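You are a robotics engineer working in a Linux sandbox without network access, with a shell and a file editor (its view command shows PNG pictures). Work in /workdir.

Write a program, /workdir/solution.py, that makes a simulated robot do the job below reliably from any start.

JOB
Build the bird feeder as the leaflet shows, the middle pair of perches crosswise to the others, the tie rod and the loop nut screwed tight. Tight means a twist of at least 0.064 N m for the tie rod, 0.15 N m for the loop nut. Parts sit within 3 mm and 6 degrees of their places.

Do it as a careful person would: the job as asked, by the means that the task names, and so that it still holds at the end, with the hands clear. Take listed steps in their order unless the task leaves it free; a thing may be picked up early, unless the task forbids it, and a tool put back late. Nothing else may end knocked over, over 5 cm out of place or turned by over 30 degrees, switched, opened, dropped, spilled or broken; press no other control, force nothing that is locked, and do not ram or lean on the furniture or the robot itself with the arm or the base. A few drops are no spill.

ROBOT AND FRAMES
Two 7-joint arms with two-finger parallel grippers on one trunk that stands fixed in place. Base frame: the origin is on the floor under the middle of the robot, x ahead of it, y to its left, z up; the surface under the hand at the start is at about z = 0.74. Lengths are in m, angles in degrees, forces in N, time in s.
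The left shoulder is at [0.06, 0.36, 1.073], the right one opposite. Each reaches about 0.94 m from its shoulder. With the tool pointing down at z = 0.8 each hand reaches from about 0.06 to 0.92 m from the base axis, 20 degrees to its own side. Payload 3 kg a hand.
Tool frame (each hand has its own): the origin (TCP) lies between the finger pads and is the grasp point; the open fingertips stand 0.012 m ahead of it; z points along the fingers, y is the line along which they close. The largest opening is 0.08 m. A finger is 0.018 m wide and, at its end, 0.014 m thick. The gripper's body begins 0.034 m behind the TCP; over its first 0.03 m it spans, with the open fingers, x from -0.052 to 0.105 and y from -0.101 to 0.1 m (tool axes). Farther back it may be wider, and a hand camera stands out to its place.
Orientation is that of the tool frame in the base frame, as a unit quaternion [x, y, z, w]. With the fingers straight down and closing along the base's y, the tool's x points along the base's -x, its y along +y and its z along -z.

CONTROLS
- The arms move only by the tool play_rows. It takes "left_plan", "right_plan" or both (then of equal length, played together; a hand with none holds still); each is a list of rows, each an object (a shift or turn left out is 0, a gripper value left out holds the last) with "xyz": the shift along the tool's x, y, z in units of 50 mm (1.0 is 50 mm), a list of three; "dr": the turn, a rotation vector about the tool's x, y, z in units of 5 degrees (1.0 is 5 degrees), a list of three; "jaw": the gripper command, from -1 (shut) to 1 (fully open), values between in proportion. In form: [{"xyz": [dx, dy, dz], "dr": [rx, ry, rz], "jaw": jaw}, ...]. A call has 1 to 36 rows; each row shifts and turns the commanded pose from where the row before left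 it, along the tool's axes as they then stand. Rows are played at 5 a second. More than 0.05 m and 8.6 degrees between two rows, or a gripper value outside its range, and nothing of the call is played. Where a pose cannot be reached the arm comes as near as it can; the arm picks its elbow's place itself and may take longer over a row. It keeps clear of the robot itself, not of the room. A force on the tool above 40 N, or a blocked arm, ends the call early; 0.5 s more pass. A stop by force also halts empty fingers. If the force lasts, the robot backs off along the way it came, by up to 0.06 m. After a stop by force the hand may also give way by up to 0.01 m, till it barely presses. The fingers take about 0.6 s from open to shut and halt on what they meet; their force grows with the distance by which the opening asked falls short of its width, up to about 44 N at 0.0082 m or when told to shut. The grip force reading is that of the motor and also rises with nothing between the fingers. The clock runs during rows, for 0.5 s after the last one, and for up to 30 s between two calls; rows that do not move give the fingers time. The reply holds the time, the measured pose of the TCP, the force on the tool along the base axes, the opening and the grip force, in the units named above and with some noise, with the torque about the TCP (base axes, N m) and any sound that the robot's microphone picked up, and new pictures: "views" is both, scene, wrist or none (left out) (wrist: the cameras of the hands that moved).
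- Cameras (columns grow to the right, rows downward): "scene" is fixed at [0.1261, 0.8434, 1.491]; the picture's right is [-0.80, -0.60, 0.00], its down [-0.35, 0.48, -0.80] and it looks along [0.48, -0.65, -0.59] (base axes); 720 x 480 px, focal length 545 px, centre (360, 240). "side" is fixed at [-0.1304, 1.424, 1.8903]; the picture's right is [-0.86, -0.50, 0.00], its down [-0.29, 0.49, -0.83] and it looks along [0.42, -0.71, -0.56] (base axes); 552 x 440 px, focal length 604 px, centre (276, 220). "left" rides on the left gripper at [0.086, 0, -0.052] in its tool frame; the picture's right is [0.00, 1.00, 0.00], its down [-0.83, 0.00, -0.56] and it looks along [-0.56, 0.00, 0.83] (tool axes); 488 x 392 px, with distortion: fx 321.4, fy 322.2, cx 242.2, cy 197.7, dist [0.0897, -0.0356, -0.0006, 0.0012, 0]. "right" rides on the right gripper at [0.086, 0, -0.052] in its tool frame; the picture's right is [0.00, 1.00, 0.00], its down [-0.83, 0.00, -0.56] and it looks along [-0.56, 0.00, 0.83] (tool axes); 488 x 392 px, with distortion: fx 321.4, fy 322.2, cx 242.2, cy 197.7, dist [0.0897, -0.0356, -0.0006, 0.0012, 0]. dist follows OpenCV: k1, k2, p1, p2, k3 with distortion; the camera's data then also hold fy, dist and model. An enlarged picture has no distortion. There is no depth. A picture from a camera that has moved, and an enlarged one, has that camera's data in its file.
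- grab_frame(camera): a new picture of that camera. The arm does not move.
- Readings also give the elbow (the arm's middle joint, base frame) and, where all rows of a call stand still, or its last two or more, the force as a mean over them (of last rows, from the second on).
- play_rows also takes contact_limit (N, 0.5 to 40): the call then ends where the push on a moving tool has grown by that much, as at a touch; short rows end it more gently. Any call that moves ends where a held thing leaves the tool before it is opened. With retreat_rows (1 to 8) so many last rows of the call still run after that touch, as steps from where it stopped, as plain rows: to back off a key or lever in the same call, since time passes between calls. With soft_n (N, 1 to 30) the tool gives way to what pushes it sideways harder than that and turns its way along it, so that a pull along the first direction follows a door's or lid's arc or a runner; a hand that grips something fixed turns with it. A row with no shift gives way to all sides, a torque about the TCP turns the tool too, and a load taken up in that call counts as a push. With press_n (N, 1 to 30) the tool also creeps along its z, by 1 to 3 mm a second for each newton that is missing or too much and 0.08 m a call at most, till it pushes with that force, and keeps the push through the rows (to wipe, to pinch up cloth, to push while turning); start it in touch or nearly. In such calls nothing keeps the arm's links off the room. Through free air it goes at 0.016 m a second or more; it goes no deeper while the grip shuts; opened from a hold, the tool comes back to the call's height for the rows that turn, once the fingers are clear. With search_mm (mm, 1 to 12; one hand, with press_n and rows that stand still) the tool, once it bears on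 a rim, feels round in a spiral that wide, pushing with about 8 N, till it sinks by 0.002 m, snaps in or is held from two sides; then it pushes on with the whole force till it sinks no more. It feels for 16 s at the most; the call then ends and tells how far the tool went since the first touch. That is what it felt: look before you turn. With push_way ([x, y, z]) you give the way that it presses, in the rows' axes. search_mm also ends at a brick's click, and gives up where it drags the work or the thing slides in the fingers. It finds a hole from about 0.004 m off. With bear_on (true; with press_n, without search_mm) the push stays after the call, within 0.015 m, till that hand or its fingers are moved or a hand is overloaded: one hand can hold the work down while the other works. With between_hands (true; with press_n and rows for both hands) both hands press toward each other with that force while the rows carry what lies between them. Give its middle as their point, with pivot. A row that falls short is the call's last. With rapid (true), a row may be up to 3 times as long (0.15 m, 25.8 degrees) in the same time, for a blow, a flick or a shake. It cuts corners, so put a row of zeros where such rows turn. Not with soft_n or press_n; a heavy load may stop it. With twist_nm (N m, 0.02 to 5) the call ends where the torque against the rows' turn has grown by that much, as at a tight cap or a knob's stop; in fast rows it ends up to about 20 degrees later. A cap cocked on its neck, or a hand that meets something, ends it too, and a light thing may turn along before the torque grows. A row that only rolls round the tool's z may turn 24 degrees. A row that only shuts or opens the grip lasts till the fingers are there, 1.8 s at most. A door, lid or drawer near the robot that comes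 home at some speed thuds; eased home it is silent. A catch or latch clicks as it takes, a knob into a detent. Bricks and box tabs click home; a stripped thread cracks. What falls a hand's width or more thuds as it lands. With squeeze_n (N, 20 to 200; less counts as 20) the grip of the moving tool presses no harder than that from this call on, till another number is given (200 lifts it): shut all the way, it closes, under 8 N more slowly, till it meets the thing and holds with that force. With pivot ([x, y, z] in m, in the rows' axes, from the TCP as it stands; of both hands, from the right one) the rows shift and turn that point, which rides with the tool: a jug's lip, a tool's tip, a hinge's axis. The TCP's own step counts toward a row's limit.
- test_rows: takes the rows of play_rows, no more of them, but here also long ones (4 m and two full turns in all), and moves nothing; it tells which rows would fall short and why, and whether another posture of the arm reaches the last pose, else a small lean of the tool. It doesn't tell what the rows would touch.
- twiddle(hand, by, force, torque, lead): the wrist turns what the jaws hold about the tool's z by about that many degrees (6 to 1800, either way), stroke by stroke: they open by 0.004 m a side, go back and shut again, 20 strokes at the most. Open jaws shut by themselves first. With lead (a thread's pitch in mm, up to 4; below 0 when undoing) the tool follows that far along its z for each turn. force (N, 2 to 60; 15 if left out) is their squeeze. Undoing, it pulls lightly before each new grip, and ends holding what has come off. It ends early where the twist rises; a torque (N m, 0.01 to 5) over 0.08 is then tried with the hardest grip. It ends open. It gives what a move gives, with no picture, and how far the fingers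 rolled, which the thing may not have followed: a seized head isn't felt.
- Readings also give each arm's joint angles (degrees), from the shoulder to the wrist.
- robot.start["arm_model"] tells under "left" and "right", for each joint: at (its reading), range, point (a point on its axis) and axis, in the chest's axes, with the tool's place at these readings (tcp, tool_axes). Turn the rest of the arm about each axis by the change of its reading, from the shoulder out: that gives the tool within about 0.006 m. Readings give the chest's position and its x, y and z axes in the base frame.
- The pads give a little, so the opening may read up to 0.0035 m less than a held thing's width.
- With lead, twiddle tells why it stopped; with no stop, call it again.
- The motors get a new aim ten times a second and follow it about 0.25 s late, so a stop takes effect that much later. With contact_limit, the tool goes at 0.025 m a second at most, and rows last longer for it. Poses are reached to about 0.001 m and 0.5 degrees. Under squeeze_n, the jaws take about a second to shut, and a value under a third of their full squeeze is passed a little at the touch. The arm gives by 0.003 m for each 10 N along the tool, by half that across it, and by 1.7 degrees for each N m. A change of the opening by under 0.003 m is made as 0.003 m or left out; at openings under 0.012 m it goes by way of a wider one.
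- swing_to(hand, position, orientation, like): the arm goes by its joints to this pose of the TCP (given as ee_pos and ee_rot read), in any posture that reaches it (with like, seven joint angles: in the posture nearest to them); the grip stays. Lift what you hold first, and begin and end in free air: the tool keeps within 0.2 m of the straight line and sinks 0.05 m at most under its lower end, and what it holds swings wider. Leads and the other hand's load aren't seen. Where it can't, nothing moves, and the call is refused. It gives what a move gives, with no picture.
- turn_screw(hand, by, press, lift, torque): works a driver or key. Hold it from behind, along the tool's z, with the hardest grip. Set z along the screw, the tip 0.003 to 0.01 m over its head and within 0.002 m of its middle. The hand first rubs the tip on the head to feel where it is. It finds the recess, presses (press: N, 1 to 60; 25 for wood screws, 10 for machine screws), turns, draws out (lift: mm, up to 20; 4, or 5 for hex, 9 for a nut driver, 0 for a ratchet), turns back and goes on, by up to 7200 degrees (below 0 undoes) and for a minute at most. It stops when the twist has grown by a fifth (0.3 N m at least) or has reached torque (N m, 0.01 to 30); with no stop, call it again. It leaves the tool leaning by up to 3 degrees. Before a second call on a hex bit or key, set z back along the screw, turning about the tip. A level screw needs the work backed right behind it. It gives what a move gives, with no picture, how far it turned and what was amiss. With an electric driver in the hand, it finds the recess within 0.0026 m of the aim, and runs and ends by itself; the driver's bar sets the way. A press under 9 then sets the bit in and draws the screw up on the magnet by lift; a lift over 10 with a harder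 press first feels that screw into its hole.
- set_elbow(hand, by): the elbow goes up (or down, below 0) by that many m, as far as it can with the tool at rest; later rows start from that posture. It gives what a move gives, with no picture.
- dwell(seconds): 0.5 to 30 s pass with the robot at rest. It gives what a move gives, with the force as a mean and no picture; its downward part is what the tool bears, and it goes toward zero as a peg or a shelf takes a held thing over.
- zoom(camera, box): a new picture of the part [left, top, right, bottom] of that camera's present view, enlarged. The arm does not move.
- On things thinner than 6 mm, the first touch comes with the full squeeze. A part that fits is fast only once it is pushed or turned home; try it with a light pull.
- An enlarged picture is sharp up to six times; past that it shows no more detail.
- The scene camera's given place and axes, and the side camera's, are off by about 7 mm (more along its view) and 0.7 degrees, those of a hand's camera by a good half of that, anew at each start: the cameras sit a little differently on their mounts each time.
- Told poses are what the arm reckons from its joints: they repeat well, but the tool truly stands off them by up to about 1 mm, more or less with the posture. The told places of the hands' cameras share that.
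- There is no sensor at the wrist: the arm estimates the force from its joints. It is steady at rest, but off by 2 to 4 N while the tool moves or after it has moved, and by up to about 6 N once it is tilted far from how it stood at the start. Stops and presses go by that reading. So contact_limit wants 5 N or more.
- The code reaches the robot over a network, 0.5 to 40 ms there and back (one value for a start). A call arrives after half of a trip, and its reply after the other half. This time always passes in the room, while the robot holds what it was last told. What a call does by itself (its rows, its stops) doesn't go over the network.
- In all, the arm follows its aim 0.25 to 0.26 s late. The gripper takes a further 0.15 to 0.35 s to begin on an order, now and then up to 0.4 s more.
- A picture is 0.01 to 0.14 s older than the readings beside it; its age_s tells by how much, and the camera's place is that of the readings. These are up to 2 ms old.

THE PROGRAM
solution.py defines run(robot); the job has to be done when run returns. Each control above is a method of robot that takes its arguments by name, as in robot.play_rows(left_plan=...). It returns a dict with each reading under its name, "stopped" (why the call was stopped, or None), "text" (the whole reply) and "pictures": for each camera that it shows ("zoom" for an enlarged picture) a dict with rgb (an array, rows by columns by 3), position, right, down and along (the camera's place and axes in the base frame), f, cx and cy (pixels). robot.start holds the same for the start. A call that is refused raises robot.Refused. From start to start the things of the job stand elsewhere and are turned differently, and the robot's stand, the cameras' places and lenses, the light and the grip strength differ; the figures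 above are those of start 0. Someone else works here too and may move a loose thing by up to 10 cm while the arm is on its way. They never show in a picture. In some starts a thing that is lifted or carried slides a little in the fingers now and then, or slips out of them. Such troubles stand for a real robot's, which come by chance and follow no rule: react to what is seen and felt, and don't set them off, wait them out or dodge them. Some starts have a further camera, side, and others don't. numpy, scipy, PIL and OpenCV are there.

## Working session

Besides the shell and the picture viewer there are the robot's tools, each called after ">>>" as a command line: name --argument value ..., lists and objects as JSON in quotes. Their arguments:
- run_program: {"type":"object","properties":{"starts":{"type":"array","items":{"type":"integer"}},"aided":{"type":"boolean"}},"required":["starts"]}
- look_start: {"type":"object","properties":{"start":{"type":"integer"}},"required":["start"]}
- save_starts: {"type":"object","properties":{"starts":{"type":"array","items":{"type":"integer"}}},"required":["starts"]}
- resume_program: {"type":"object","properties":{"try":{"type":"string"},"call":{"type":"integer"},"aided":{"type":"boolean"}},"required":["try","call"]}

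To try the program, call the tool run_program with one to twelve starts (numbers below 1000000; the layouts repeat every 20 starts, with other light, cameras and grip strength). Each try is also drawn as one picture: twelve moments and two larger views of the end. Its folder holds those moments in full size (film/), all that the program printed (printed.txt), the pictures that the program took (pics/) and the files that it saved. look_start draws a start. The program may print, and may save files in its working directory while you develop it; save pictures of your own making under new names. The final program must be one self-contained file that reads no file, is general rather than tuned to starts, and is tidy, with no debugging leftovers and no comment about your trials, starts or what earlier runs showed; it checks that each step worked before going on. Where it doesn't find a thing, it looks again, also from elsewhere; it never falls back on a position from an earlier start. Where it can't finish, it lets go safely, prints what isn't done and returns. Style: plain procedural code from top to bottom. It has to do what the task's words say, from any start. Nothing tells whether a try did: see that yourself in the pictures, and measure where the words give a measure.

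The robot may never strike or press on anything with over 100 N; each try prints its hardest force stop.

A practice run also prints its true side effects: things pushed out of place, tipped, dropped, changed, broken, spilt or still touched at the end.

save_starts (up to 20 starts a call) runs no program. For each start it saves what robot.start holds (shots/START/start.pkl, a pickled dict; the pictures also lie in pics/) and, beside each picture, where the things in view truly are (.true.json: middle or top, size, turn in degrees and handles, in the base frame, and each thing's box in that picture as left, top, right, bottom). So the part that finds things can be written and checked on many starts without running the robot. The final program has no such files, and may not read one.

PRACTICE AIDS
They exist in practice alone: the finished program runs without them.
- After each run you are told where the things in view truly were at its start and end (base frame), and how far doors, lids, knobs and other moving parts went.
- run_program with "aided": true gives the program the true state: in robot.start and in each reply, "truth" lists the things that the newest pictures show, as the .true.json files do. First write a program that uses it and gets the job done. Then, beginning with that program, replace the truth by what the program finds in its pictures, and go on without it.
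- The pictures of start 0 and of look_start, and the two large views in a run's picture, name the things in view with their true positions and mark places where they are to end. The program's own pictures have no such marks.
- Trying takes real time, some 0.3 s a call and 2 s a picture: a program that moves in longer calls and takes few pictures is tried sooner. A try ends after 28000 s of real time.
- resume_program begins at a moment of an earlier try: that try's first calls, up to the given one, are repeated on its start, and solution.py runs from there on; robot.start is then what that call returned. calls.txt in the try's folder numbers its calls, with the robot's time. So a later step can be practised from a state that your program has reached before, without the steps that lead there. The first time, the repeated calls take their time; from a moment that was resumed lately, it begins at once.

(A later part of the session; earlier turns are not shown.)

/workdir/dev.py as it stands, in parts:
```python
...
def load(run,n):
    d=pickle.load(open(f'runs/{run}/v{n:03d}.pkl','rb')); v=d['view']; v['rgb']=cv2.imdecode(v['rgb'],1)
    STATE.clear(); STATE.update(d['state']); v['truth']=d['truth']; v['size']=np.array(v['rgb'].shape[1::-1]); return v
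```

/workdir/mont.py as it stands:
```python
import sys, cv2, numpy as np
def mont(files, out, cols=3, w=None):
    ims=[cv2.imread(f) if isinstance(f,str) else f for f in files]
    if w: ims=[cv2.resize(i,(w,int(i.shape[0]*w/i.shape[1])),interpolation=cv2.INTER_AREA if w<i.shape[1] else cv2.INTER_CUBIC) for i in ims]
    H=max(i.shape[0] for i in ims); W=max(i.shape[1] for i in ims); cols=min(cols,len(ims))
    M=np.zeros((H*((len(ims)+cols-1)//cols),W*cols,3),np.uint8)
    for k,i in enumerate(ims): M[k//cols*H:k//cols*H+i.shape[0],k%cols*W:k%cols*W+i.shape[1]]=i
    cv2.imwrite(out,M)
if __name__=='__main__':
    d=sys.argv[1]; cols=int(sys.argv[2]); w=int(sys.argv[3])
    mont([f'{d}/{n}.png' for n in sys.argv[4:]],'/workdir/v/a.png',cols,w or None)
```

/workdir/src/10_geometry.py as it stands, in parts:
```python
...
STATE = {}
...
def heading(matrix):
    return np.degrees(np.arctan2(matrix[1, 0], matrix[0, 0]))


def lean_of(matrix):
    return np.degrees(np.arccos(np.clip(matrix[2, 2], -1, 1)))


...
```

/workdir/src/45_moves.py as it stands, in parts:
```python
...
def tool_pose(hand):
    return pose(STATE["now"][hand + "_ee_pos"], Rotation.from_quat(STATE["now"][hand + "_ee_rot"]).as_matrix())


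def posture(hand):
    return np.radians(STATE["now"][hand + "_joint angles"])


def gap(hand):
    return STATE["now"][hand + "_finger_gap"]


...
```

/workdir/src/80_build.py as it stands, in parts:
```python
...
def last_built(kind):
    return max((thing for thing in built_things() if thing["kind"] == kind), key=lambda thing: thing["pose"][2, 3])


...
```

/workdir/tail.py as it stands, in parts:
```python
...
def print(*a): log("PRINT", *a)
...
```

```bash
cd /workdir && for r in 007 008 009 010 011 012; do echo "== $r"; cut -c1-260 runs/${r}_start0/printed.txt | head -30; done 2>/dev/null | head -150
```

```text
== 007
['stopped', 'text', 'time_s', 'left_ee_pos', 'left_ee_rot', 'left_ft_force', 'left_wrist_torque', 'left_finger_gap', 'left_grasp_force', 'left_joint angles', 'left_elbow', 'right_ee_pos', 'right_ee_rot', 'right_ft_force', 'right_wrist_torque', 'right_finger_ga
move right [0.5945 0.028  1.012 ] err [0.2 0.3 7.9] 0.16 F [-2.6, 1.3, 1.3] gap 0.0119 t 21.2 stopped in row 7 (right hand): the force on the tool changed by as much as was asked; the commanded pose now lies on the row's line, as far along as the tool got
    ["right joints allow a turn about the tool's z of: [0.0, 0.0]", "stopped in row 7 (right hand): the force on the tool changed by as much as was asked; the commanded pose now lies on the row's line, as far along as the tool got"] {'right': ([-2.6, 1.3, 1.3]
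  T [([0.595, 0.028, 0.903], -91.0, 0, [0.76, 1.047])]
  T [([0.595, 0.029, 0.75], 173.0, 0, [0.74, 0.76])]
    ['fingers rolled: 0.0', 'strokes: 0', 'stopped: the wrist has no room to roll'] {'right': ([-1.8, 1.7, 0.9], [-0.24, 0.27, 0.05], [0.5947, 0.0281, 1.0199])}
the wrist has no room to roll 23.2 [0.5947 0.0281 1.0199] 0.0119 [25.5, 22.5, 12.2, 96.0, -5.3, 62.0, 39.2]
  T [([0.595, 0.028, 0.904], -91.0, 0, [0.76, 1.047])]
  T [([0.595, 0.029, 0.75], 173.0, 0, [0.74, 0.76])]
    ['fingers rolled: 0.0', 'strokes: 0', 'stopped: the wrist has no room to roll'] {'right': ([-1.8, 1.7, 0.8], [-0.24, 0.27, 0.05], [0.5947, 0.0281, 1.0199])}
the wrist has no room to roll 25.3 [0.5947 0.0281 1.0199] 0.0119 [25.5, 22.5, 12.2, 96.0, -5.3, 62.0, 39.2]
  T [([0.595, 0.028, 0.904], -91.0, 0, [0.76, 1.047])]
  T [([0.595, 0.029, 0.75], 173.0, 0, [0.74, 0.76])]
    ['fingers rolled: 0.0', 'strokes: 0', 'stopped: the wrist has no room to roll'] {'right': ([-1.7, 1.5, 0.9], [-0.25, 0.25, 0.04], [0.5945, 0.0283, 1.0199])}
the wrist has no room to roll 27.3 [0.5945 0.0283 1.0199] 0.0119 [25.5, 22.4, 12.2, 96.1, -5.3, 62.0, 39.3]
  T [([0.595, 0.028, 0.903], -91.0, 0, [0.76, 1.047])]
  T [([0.595, 0.029, 0.75], 173.0, 0, [0.74, 0.76])]
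    ['fingers rolled: 0.0', 'strokes: 0', 'stopped: the wrist has no room to roll'] {'right': ([-1.8, 1.5, 0.9], [-0.25, 0.26, 0.04], [0.5945, 0.0283, 1.0199])}
the wrist has no room to roll 29.4 [0.5945 0.0283 1.0199] 0.0119 [25.5, 22.4, 12.2, 96.1, -5.3, 62.0, 39.3]
  T [([0.595, 0.028, 0.903], -91.0, 0, [0.76, 1.047])]
  T [([0.595, 0.029, 0.75], 173.0, 0, [0.74, 0.76])]
    ['fingers rolled: 0.0', 'strokes: 0', 'stopped: the wrist has no room to roll'] {'right': ([-0.7, 1.8, 0.8], [-0.23, 0.36, 0.12], [0.5946, 0.0281, 1.0199])}
the wrist has no room to roll 31.4 [0.5946 0.0281 1.0199] 0.0119 [25.5, 22.4, 12.2, 96.1, -5.3, 62.0, 39.2]
  T [([0.595, 0.028, 0.904], -91.0, 0, [0.76, 1.047])]
  T [([0.595, 0.028, 0.75], 173.0, 0, [0.74, 0.76])]
== 008
move left [0.5605 0.2236 0.8861] err [ 0.4 -1.3 -0.4] 0.48 F [-1.2, 2.8, -3.0] gap 0.08 t 21.2 None
move right [0.5945 0.028  1.012 ] err [0.2 0.2 7.8] 0.11 F [-2.0, 1.4, 2.4] gap 0.0119 t 23.1 stopped in row 7 (right hand): the force on the tool changed by as much as was asked; the commanded pose now lies on the row's line, as far along as the tool got
    ["right joints allow a turn about the tool's z of: [80.0, -270.0]", "stopped in row 7 (right hand): the force on the tool changed by as much as was asked; the commanded pose now lies on the row's line, as far along as the tool got"] {'right': ([-2.0, 1.4, 
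  T [[([0.595, 0.028, 0.903], -91.0, 0, [0.76, 1.047])], [([0.595, 0.028, 0.75], 173.0, 0, [0.74, 0.76])]]
Traceback (most recent call last):
  File "solution.py", line 97, in run
    r=move('right',[0.5945,0.028,1.012],tool(0),step=0.002,contact_limit=5); extra(r); tr('tie rod','feeder dish'); zoomat('left',[0.595,0.028,0.765],0.05,'a0')
                                                                                                                    ~~~~~~^^^^^^^^^^^^^^^^^^^^^^^^^^^^^^^^^^^^^^
  File "solution.py", line 58, in zoomat
    H,W = S['robot'].start['pictures'][cam]['rgb'].shape[:2]
          ~~~~~~~~~~~~~~~~~~~~~~~~~~~~^^^^^
KeyError: 'left'
== 009
move left [0.5605 0.2236 0.8861] err [ 0.4 -1.3 -0.4] 0.48 F [-1.2, 2.8, -3.0] gap 0.08 t 21.2 None
move right [0.5945 0.028  1.012 ] err [0.2 0.2 7.8] 0.11 F [-2.0, 1.4, 2.4] gap 0.0119 t 23.1 stopped in row 7 (right hand): the force on the tool changed by as much as was asked; the commanded pose now lies on the row's line, as far along as the tool got
    ["right joints allow a turn about the tool's z of: [80.0, -270.0]", "stopped in row 7 (right hand): the force on the tool changed by as much as was asked; the commanded pose now lies on the row's line, as far along as the tool got"] {'right': ([-2.0, 1.4, 
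  T [[([0.595, 0.028, 0.903], -91.0, 0, [0.76, 1.047])], [([0.595, 0.028, 0.75], 173.0, 0, [0.74, 0.76])]]
    ['fingers rolled: 360.0', 'strokes: 3'] {'right': ([0.8, -0.5, 1.6], [0.02, 0.18, -0.02], [0.5953, 0.0272, 1.0189])}
51.8 0.02 38.8
  T [[([0.595, 0.026, 0.902], -91.0, 0, [0.758, 1.046])], [([0.595, 0.026, 0.75], 164.0, 0, [0.74, 0.76])]]
    ['fingers rolled: 360.0', 'strokes: 3'] {'right': ([-0.9, 0.7, 1.8], [-0.06, 0.01, -0.04], [0.5952, 0.0266, 1.0174])}
81.2 0.02 39.2
  T [[([0.595, 0.027, 0.901], -91.0, 0, [0.757, 1.045])], [([0.595, 0.027, 0.75], 163.0, 0, [0.74, 0.76])]]
    ['fingers rolled: 360.0', 'strokes: 3'] {'right': ([-0.4, -1.8, 1.1], [0.04, 0.26, -0.03], [0.5934, 0.0267, 1.0158])}
110.7 0.02 39.5
  T [[([0.594, 0.026, 0.9], -91.0, 0, [0.756, 1.044])], [([0.594, 0.026, 0.75], 161.0, 0, [0.74, 0.76])]]
    ['fingers rolled: 360.0', 'strokes: 3'] {'right': ([2.0, -1.6, 1.3], [0.01, 0.22, 0.21], [0.5933, 0.0263, 1.0143])}
140.1 0.02 40.2
  T [[([0.593, 0.026, 0.898], -92.0, 0, [0.755, 1.042])], [([0.593, 0.026, 0.75], 157.0, 0, [0.74, 0.76])]]
    ['fingers rolled: 360.0', 'strokes: 3'] {'right': ([-2.1, -0.8, 1.8], [-0.03, 0.03, 0.14], [0.5935, 0.0261, 1.0126])}
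170.1 0.02 40.6
  T [[([0.593, 0.026, 0.897], -93.0, 0, [0.753, 1.041])], [([0.593, 0.026, 0.75], 155.0, 0, [0.74, 0.76])]]
== 010
move left [0.5829 0.0831 0.82  ] err [-0.3  1.7  0. ] 0.17 F [0.9, 2.9, -3.2] gap 0.0 t 174.5 None
move left [0.5829 0.0831 0.75  ] err [ 0.2  1.9 10. ] 0.33 F [-1.0, 3.9, -2.5] gap 0.0101 t 177.9 stopped in row 15 (left hand): the force on the tool passed its limit at 43 N (the readings are from after the stop); the commanded pose is now the measured one
    ["left joints allow a turn about the tool's z of: [180.0, -40.0]", 'stops so far: 1, the hardest at 43 N', 'stopped in row 15 (left hand): the force on the tool passed its limit at 43 N (the readings are from after the stop); the commanded pose is now the 
    ["left joints allow a turn about the tool's z of: [180.0, -40.0]", 'stops so far: 2, the hardest at 46 N', 'stopped in row 3 (left hand): the force on the tool passed its limit at 46 N (the readings are from after the stop); the commanded pose is now the m
[0.583  0.0863 0.7604] [1.3, 1.3, -4.1]
    ['stops so far: 2, the hardest at 46 N', 'fingers rolled: 360.0', 'strokes: 8'] {'right': ([-0.6, 0.1, 3.3], [-0.08, 0.23, 0.12], [0.5933, 0.0257, 1.0117])}
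237.1 0.02 71.4 [0.2, 0.2, -4.5]
  T [[([0.593, 0.026, 0.896], -95.0, 0, [0.752, 1.04])], [([0.593, 0.026, 0.75], 152.0, 0, [0.74, 0.76])]]
    ['stops so far: 2, the hardest at 46 N', 'fingers rolled: 2.0', 'strokes: 2', 'stopped: the twist at the wrist rose to the torque asked for'] {'right': ([1.7, -0.8, 2.3], [0.08, 0.43, 0.2], [0.5931, 0.0255, 1.0117])}
249.3 0.0197 83.4 [0.2, 0.1, -4.5]
  T [[([0.593, 0.026, 0.896], -110.0, 0, [0.752, 1.04])], [([0.593, 0.026, 0.75], 152.0, 0, [0.74, 0.76])]]
== 011
move right [0.5934 0.0265 1.0127] err [ 0.1 -0.2  0.7] 0.32 F [-0.8, 1.0, 0.5] gap 0.02 t 174.5 None
jaw right 0 -> 0.0119 44.4 None
[-1.3, 1.0, 0.7] [-0.01, 0.19, 0.1] [[(-92.0, 0.753)], [(155.0, 0.74)]]
[-1.6, 0.8, 4.7] [-0.03, 0.23, 0.1] [0.5934 0.0265 1.0132]
[-3.7, -1.4, 15.2] [-0.09, 0.33, 0.09] [0.5935 0.0267 1.0132] []
55.3 [-4.0, -4.4, 14.6] [0.14, 0.16, -0.06] 1.013 [[(-137.0, 0.753)], [(155.0, 0.74)]] []
46.3 [-3.7, -0.6, 15.2] [-0.11, 0.02, -0.13] 1.013 [[(-146.0, 0.753)], [(155.0, 0.74)]] []
37.0 [-3.9, -3.2, 14.7] [0.0, 0.11, 0.01] 1.013 [[(-155.0, 0.753)], [(155.0, 0.74)]] []
28.2 [-2.8, -4.6, 16.8] [0.21, 0.35, 0.05] 1.0129 [[(-164.0, 0.753)], [(154.0, 0.74)]] []
19.2 [-3.5, -2.6, 15.2] [0.06, 0.05, 0.16] 1.0129 [[(-173.0, 0.753)], [(154.0, 0.74)]] []
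9.9 [-2.8, -1.2, 15.0] [0.18, 0.05, 0.16] 1.0128 [[(178.0, 0.753)], [(154.0, 0.74)]] []
1.1 [0.0, -1.1, 15.2] [-0.04, 0.46, 0.1] 1.0128 [[(169.0, 0.753)], [(154.0, 0.74)]] []
-8.1 [-0.2, -2.5, 14.5] [-0.14, 0.15, 0.14] 1.0127 [[(160.0, 0.753)], [(154.0, 0.74)]] []
-16.7 [-1.0, -2.1, 14.2] [0.13, 0.19, 0.1] 1.0127 [[(151.0, 0.753)], [(154.0, 0.74)]] []
-26.0 [-0.2, -0.2, 15.3] [-0.23, 0.15, 0.02] 1.0126 [[(142.0, 0.753)], [(154.0, 0.74)]] []
-34.8 [-0.1, -2.0, 14.7] [0.07, 0.33, 0.1] 1.0126 [[(133.0, 0.753)], [(154.0, 0.74)]] []
-43.5 [-1.7, -1.8, 15.4] [0.07, 0.14, 0.0] 1.0124 [[(125.0, 0.753)], [(154.0, 0.74)]] []
-53.0 [-1.9, 1.0, 15.6] [-0.57, 0.09, 0.0] 1.0123 [[(115.0, 0.753)], [(154.0, 0.74)]] []
-61.8 [-1.1, -0.3, 14.5] [0.13, 0.23, 0.03] 1.0123 [[(106.0, 0.753)], [(153.0, 0.74)]] []
-70.6 [-0.1, -1.9, 14.3] [0.08, 0.6, -0.04] 1.0122 [[(98.0, 0.753)], [(153.0, 0.74)]] []
-80.0 [-1.6, -0.9, 14.9] [0.03, 0.42, 0.14] 1.0122 [[(89.0, 0.753)], [(153.0, 0.74)]] []
-89.0 [-1.7, -0.9, 16.4] [-0.01, 0.33, 0.06] 1.0121 [[(80.0, 0.753)], [(153.0, 0.74)]] []
-97.9 [-0.3, 1.0, 13.7] [0.19, 0.56, 0.03] 1.012 [[(71.0, 0.753)], [(153.0, 0.74)]] []
-106.7 [-0.8, 0.7, 16.1] [0.18, 0.43, 0.04] 1.0118 [[(62.0, 0.753)], [(153.0, 0.74)]] []
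-115.8 [-2.3, 1.8, 15.4] [0.18, 0.32, 0.18] 1.0117 [[(54.0, 0.753)], [(153.0, 0.74)]] []
-120.4 [2.4, 2.1, 17.0] [0.34, 0.23, 0.19] 1.0116 [[(49.0, 0.753)], [(152.0, 0.74)]] ['right hand out of reach, approached as far as the arm can: row 2 (row 2: joint 7 at its en']
-120.4 [2.3, 1.4, 15.3] [0.05, 0.21, 0.25] 1.0116 [[(50.0, 0.753)], [(153.0, 0.74)]] ['right hand out of reach, approached as far as the arm can: row 1 (row 1: joint 7 at its en']
== 012
jaw right 0.022 -> 0.022 0.1 None
move right [0.594  0.0275 1.012 ] err [-0.7  0.5 -1.2] 0.23 F [-0.6, 0.5, 1.5] gap 0.022 t 223.5 None
move right [0.594  0.0275 1.012 ] err [ 0.1  0.4 -0.3] 0.28 F [0.4, -1.3, 0.1] gap 0.022 t 227.5 None
jaw right 0 -> 0.0119 44.2 None
[1.5, -0.7, 0.1] [0.09, 0.19, 0.03] [[(76.0, 0.753)], [(153.0, 0.74)]]
111.2 18.5 0.15 [[(67.0, 0.753)], [(153.0, 0.74)]] []
102.2 21.2 0.1 [[(58.0, 0.753)], [(153.0, 0.74)]] []
93.1 20.7 0.06 [[(49.0, 0.753)], [(153.0, 0.74)]] []
84.1 19.7 0.14 [[(40.0, 0.753)], [(153.0, 0.74)]] []
75.5 20.4 0.01 [[(31.0, 0.753)], [(153.0, 0.74)]] []
66.1 21.5 0.2 [[(21.0, 0.753)], [(153.0, 0.74)]] []
57.4 21.5 0.14 [[(13.0, 0.752)], [(153.0, 0.74)]] []
48.4 19.6 0.07 [[(4.0, 0.752)], [(153.0, 0.74)]] []
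39.3 21.1 0.14 [[(-6.0, 0.752)], [(153.0, 0.74)]] []
30.0 20.2 0.19 [[(-15.0, 0.752)], [(153.0, 0.74)]] []
21.1 20.9 0.03 [[(-24.0, 0.752)], [(153.0, 0.74)]] []
11.9 18.7 0.15 [[(-33.0, 0.752)], [(153.0, 0.74)]] []
3.2 20.2 -0.02 [[(-42.0, 0.752)], [(153.0, 0.74)]] []
-6.1 20.9 0.14 [[(-51.0, 0.752)], [(153.0, 0.74)]] []
-14.7 20.6 0.18 [[(-60.0, 0.752)], [(153.0, 0.74)]] []
-24.0 20.0 0.06 [[(-69.0, 0.752)], [(153.0, 0.74)]] []
-32.6 20.8 -0.07 [[(-78.0, 0.752)], [(153.0, 0.74)]] []
-41.8 19.1 0.16 [[(-87.0, 0.752)], [(153.0, 0.74)]] []
-50.7 18.6 0.11 [[(-96.0, 0.752)], [(153.0, 0.74)]] []
-59.5 20.6 0.1 [[(-104.0, 0.752)], [(153.0, 0.74)]] []
-68.4 19.4 0.43 [[(-111.0, 0.752)], [(152.0, 0.74)]] []
-77.4 21.3 0.27 [[(-111.0, 0.752)], [(152.0, 0.74)]] []
-86.3 20.3 0.51 [[(-112.0, 0.752)], [(152.0, 0.74)]] []
-95.1 18.8 0.38 [[(-112.0, 0.752)], [(152.0, 0.74)]] []
-104.4 20.1 0.26 [[(-112.0, 0.752)], [(152.0, 0.74)]] []
```

View /workdir/runs/018_start9/film/11_131s.png

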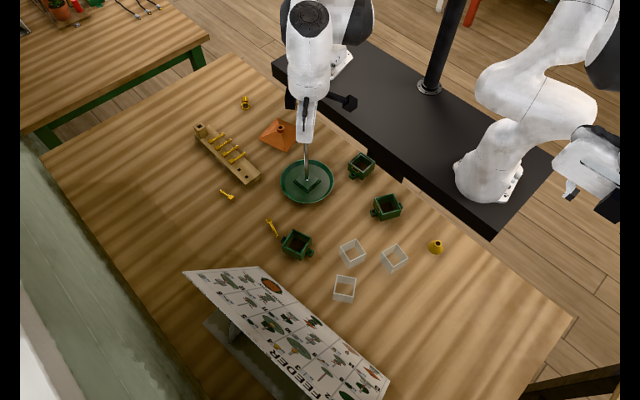

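```bash
cd /workdir && cat > t14.py <<'E'
from dev import *
for run in ('018_start9','018_start8','018_start1'):
    v=load(run,22); print(run,'before',tool_pose('right')[:3,3],np.degrees(posture('right')).round(1),heading(tool_pose('right')))
    s,_,_=pickle.load(open(f'runs/{run}/cp_fail.pkl','rb')); STATE.clear(); STATE.update(s)
    print('fail',tool_pose('right')[:3,3],np.degrees(posture('right')).round(1),heading(tool_pose('right')),180-lean_of(tool_pose('right')),gap('right'),STATE['now']['right_ft_force'])
    print(STATE['now']['text'][-700:]); print(np.degrees(STATE['arm','right']['limits']).round().T, last_built('dish')['pose'][:3,3])
E
python3 t14.py
```

```text
018_start9 before [0.4357 0.0012 1.0318] [  29.7   -2.1   14.1  127.     0.6   55.  -201.6] 65.09178679042833
fail [0.425  0.0089 1.0125] [ 26.6   2.5  19.4 123.3  -2.8  61.1  96.5] 131.10631278663948 6.915724789545436 0.036 [0.6, 1.8, 1.5]
2.4, -41.6, -20.2, 139.5, -13.5, 80.6, -25.7]
left_elbow: [-0.0949, 0.3549, 1.3611]
right_ee_pos: [0.425, 0.0089, 1.0125]
right_ee_rot: [0.414, 0.908, -0.06, -0.006]
right_ft_force: [0.6, 1.8, 1.5]
right_wrist_torque: [-0.24, -0.05, -0.09]
right_finger_gap: 0.036
right_grasp_force: 0.1
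right_joint angles: [26.6, 2.5, 19.4, 123.3, -2.8, 61.1, 96.5]
right_elbow: [0.13, -0.2952, 1.385]
chest position: [0.0004, 0.0005, 1.0729]
chest axes: [[1.0, 0.0001, -0.0004], [-0.0001, 1.0, -0.0005], [0.0004, 0.0005, 1.0]]
stops so far: 1, the hardest at 54 N
stopped (right hand): the force on the tool passed its limit at 54 N (the readings are from after the stop); the commanded pose is now the measured one
[[-159.  -94. -159.   11. -159.    0. -204.]
 [ 159.   94.  159.  169.  159.  174.  114.]] [0.4351 0.0015 0.7402]
018_start8 before [0.5361 0.0065 1.0315] [ -25.1   28.7   71.3  108.6  -30.4   65.1 -178.8] 56.46153373547644
fail [0.5384 0.0075 1.0063] [ 22.5  13.4  16.  111.5  -4.6  55.4  20.5] -159.83119920167158 0.2293111476305114 0.0 [-1.7, -0.3, -1.7]
sp_force: 0.0
left_joint angles: [-12.7, -41.5, -20.1, 139.4, -13.3, 80.7, -25.8]
left_elbow: [-0.0939, 0.354, 1.3609]
right_ee_pos: [0.5384, 0.0075, 1.0063]
right_ee_rot: [-0.175, 0.984, 0.0, 0.002]
right_ft_force: [-1.7, -0.3, -1.7]
right_wrist_torque: [-0.18, -0.22, 0.05]
right_finger_gap: 0.0
right_grasp_force: 24.8
right_joint angles: [22.5, 13.4, 16.0, 111.5, -4.6, 55.4, 20.5]
right_elbow: [0.1899, -0.2809, 1.3623]
right joints allow a turn about the tool's z of: [100.0, -260.0]
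chest position: [-0.0001, 0.0001, 1.0731]
chest axes: [[1.0, 0.0, 0.0], [0.0, 1.0, 0.0], [0.0, 0.0, 1.0]]
stopped in row 14 (right hand): the held thing left the tool; the commanded pose is now the measured one
[[-159.  -94. -159.   11. -159.    0. -204.]
 [ 159.   94.  159.  169.  159.  174.  114.]] [0.5367 0.0068 0.74  ]
018_start1 before [ 0.61   -0.0506  1.0321] [ -33.4   56.5   86.8   98.6  -56.6   82.6 -194.9] 76.92577060812675
fail [ 0.6103 -0.0493  1.031 ] [ -24.9   31.8   64.3  101.3  -30.8   66.8 -208.4] 77.17640965210231 0.323967257813905 0.0119 [1.4, -0.3, -6.3]
1.2, -0.5, -0.5]
left_wrist_torque: [0.11, -0.06, -0.08]
left_finger_gap: 0.08
left_grasp_force: 0.1
left_joint angles: [-12.0, -41.5, -20.5, 139.3, -13.5, 80.7, -25.5]
left_elbow: [-0.0939, 0.3569, 1.3611]
right_ee_pos: [0.6103, -0.0493, 1.031]
right_ee_rot: [0.782, 0.624, 0.002, -0.002]
right_ft_force: [1.4, -0.3, -6.3]
right_wrist_torque: [-0.05, 0.31, 0.2]
right_finger_gap: 0.0119
right_grasp_force: 39.0
right_joint angles: [-24.9, 31.8, 64.3, 101.3, -30.8, 66.8, -208.4]
right_elbow: [0.27, -0.3751, 1.3228]
right joints allow a turn about the tool's z of: [340.0, -10.0]
chest position: [0.0001, -0.0001, 1.0731]
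chest axes: [[1.0, 0.0, -0.0001], [0.0, 1.0, 0.0001], [0.0001, -0.0001, 1.0]]
[[-159.  -94. -159.   11. -159.    0. -204.]
 [ 159.   94.  159.  169.  159.  174.  114.]] [ 0.6104 -0.0491  0.7401]
```

```bash
cd /workdir
cat > solution.py <<'E'
import numpy as np
def run(robot):
    def tr():
        r=robot.grab_frame(camera='scene'); T=r['truth']; T=T['things'] if isinstance(T,dict) else T
        return [(t['name'][:6],t['centre'],t['yaw']) for t in T if t['name'] in('tie rod','feeder dish')]
    def show(n,r):
        print(n,round(r['time_s'],1),r['right_ee_pos'],r['right_finger_gap'],r['right_ft_force'],r['right_wrist_torque'],r['right_joint angles'][6],[l for l in r['text'].split('\n') if not l.startswith(('left','right_','chest','time'))],'\n    ',tr())
    show('start',robot.start)
    for by,tq in ((720,0.1),(120,0.1),(120,0.15),(120,0.2),(120,0.3)):
        show(f'twiddle {by} {tq}',robot.twiddle(hand='right',by=by,force=15,torque=tq,lead=1.25))
    show('shut',robot.play_rows(right_plan=[{'jaw':-1}],squeeze_n=200))
    show('down',robot.play_rows(right_plan=[{'xyz':[0,0,-0.2]}]+[{}]*6))
    show('up',robot.play_rows(right_plan=[{'xyz':[0,0,-0.2]}]+[{}]*6))
    show('back',robot.play_rows(right_plan=[{'xyz':[0,0,0.2]}]+[{}]*6))
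    show('back',robot.play_rows(right_plan=[{'xyz':[0,0,0.2]}]+[{}]*6))
    show('open',robot.play_rows(right_plan=[{'jaw':0}]+[{}]*6))
E
```

```text
(no output)
```

>>> resume_program --try "018_start8" --call 88 --aided true

```text
start 8: the program ran to its end; ended at 332 s after 23 calls; force stops 0; side effects: none; picture: runs/019_start8/film.png
truly, at the start (base frame, m): feeder dish middle [0.536, 0.006, 0.75], turned -94.0 degrees; seed cone middle [0.392, 0.416, 0.754], turned -45.0 degrees; port block middle [0.355, 0.032, 0.759], turned 100.0 degrees; perch middle [0.373, -0.103, 0.746], turned 63.0 degrees; perch middle [0.663, -0.112, 0.761], turned -180.0 degrees; seed tube middle [0.445, 0.25, 0.765], turned -152.0 degrees; port block middle [0.328, 0.157, 0.759], turned -11.0 degrees; perch middle [0.663, -0.148, 0.761], turned -180.0 degrees; perch middle [0.663, -0.184, 0.761], turned -180.0 degrees; seed tube middle [0.478, 0.409, 0.765], turned -172.0 degrees; port block middle [0.638, 0.233, 0.759], turned -68.0 degrees; perch middle [0.592, -0.227, 0.75], turned -177.0 degrees; perch middle [0.521, -0.448, 0.746], turned 5.0 degrees; seed tube middle [0.587, 0.336, 0.765], turned -14.0 degrees; feeder roof middle [0.498, -0.177, 0.76], turned 84.0 degrees; tie rod middle [0.685, -0.303, 0.888], turned -90.0 degrees
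truly, at the end (base frame, m): feeder dish middle [0.537, 0.005, 0.75], turned 100.0 degrees; seed cone middle [0.392, 0.416, 0.754], turned -45.0 degrees; port block middle [0.355, 0.032, 0.759], turned 100.0 degrees; perch middle [0.373, -0.103, 0.746], turned 63.0 degrees; perch middle [0.663, -0.112, 0.761], turned -180.0 degrees; seed tube middle [0.445, 0.25, 0.765], turned -152.0 degrees; port block middle [0.328, 0.157, 0.759], turned -11.0 degrees; perch middle [0.663, -0.148, 0.761], turned -180.0 degrees; perch middle [0.663, -0.184, 0.761], turned -180.0 degrees; seed tube middle [0.478, 0.409, 0.765], turned -172.0 degrees; port block middle [0.638, 0.233, 0.759], turned -68.0 degrees; perch middle [0.592, -0.227, 0.75], turned -177.0 degrees; perch middle [0.521, -0.448, 0.746], turned 5.0 degrees; seed tube middle [0.587, 0.336, 0.765], turned -14.0 degrees; feeder roof middle [0.498, -0.177, 0.76], turned 84.0 degrees; tie rod middle [0.537, 0.005, 0.896], turned -49.0 degrees
006, 0.75], -114.0), ('tie ro', [0.537, 0.006, 0.896], 104.0)]
twiddle 120 0.1 260.8 [0.5371, 0.0059, 1.0104] 0.0199 [-2.0, -1.1, -1.0] [-0.07, -0.4, 0.04] 31.3 ['fingers rolled: 1.0', 'strokes: 2', 'stopped: the twist at the wrist rose to the torque asked for'] 
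     [('feeder', [0.537, 0.006, 0.75], -113.0), ('tie ro', [0.537, 0.006, 0.896], 101.0)]
twiddle 120 0.15 276.9 [0.536, 0.0055, 1.0105] 0.0199 [-0.9, 0.6, -1.3] [-0.38, -0.36, -0.04] 90.1 ['fingers rolled: 120.0', 'strokes: 2'] 
     [('feeder', [0.537, 0.005, 0.75], -159.0), ('tie ro', [0.537, 0.005, 0.896], 52.0)]
twiddle 120 0.2 299.4 [0.5363, 0.0052, 1.0102] 0.0199 [-2.0, 0.2, -0.5] [0.0, -0.35, -0.1] 90.0 ['fingers rolled: 120.0', 'strokes: 2'] 
     [('feeder', [0.536, 0.005, 0.75], 148.0), ('tie ro', [0.536, 0.005, 0.896], -1.0)]
twiddle 120 0.3 320.6 [0.5365, 0.0056, 1.0102] 0.0199 [-3.1, -0.3, -0.6] [-0.11, -0.38, 0.1] 90.0 ['fingers rolled: 120.0', 'strokes: 2'] 
     [('feeder', [0.537, 0.005, 0.75], 100.0), ('tie ro', [0.537, 0.005, 0.896], -49.0)]
shut 321.8 [0.5365, 0.0056, 1.0101] 0.012 [-3.2, -0.1, -0.6] [-0.14, -0.38, 0.08] 90.0 ["right joints allow a turn about the tool's z of: [30.0, -330.0]"] 
     [('feeder', [0.537, 0.005, 0.75], 100.0), ('tie ro', [0.537, 0.005, 0.896], -49.0)]
down 323.8 [0.5362, 0.0053, 1.0195] 0.012 [-1.6, -0.9, -7.4] [-0.2, -0.11, -0.02] 89.9 ["right joints allow a turn about the tool's z of: [30.0, -330.0]"] 
     [('feeder', [0.537, 0.005, 0.759], 100.0), ('tie ro', [0.537, 0.005, 0.905], -49.0)]
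up 325.7 [0.5361, 0.0058, 1.0298] 0.012 [-1.5, 0.8, -7.3] [-0.16, -0.48, -0.03] 89.8 ["right joints allow a turn about the tool's z of: [30.0, -300.0]"] 
     [('feeder', [0.537, 0.005, 0.77], 100.0), ('tie ro', [0.537, 0.005, 0.916], -49.0)]
back 327.7 [0.5365, 0.0059, 1.0199] 0.012 [1.1, -0.8, -6.1] [0.0, -0.16, 0.06] 89.9 ["right joints allow a turn about the tool's z of: [30.0, -330.0]"] 
     [('feeder', [0.537, 0.005, 0.76], 100.0), ('tie ro', [0.537, 0.005, 0.906], -49.0)]
back 329.7 [0.5365, 0.0059, 1.0101] 0.012 [-0.2, -0.1, -5.4] [-0.3, -0.28, 0.2] 90.0 ["right joints allow a turn about the tool's z of: [30.0, -330.0]"] 
     [('feeder', [0.537, 0.005, 0.75], 100.0), ('tie ro', [0.537, 0.005, 0.896], -49.0)]
open 332.0 [0.5365, 0.0059, 1.0101] 0.0401 [-0.1, 0.2, -0.2] [-0.35, -0.23, 0.13] 90.0 ["right joints allow a turn about the tool's z of: [30.0, -330.0]"] 
     [('feeder', [0.537, 0.005, 0.75], 100.0), ('tie ro', [0.537, 0.005, 0.896], -49.0)]
```

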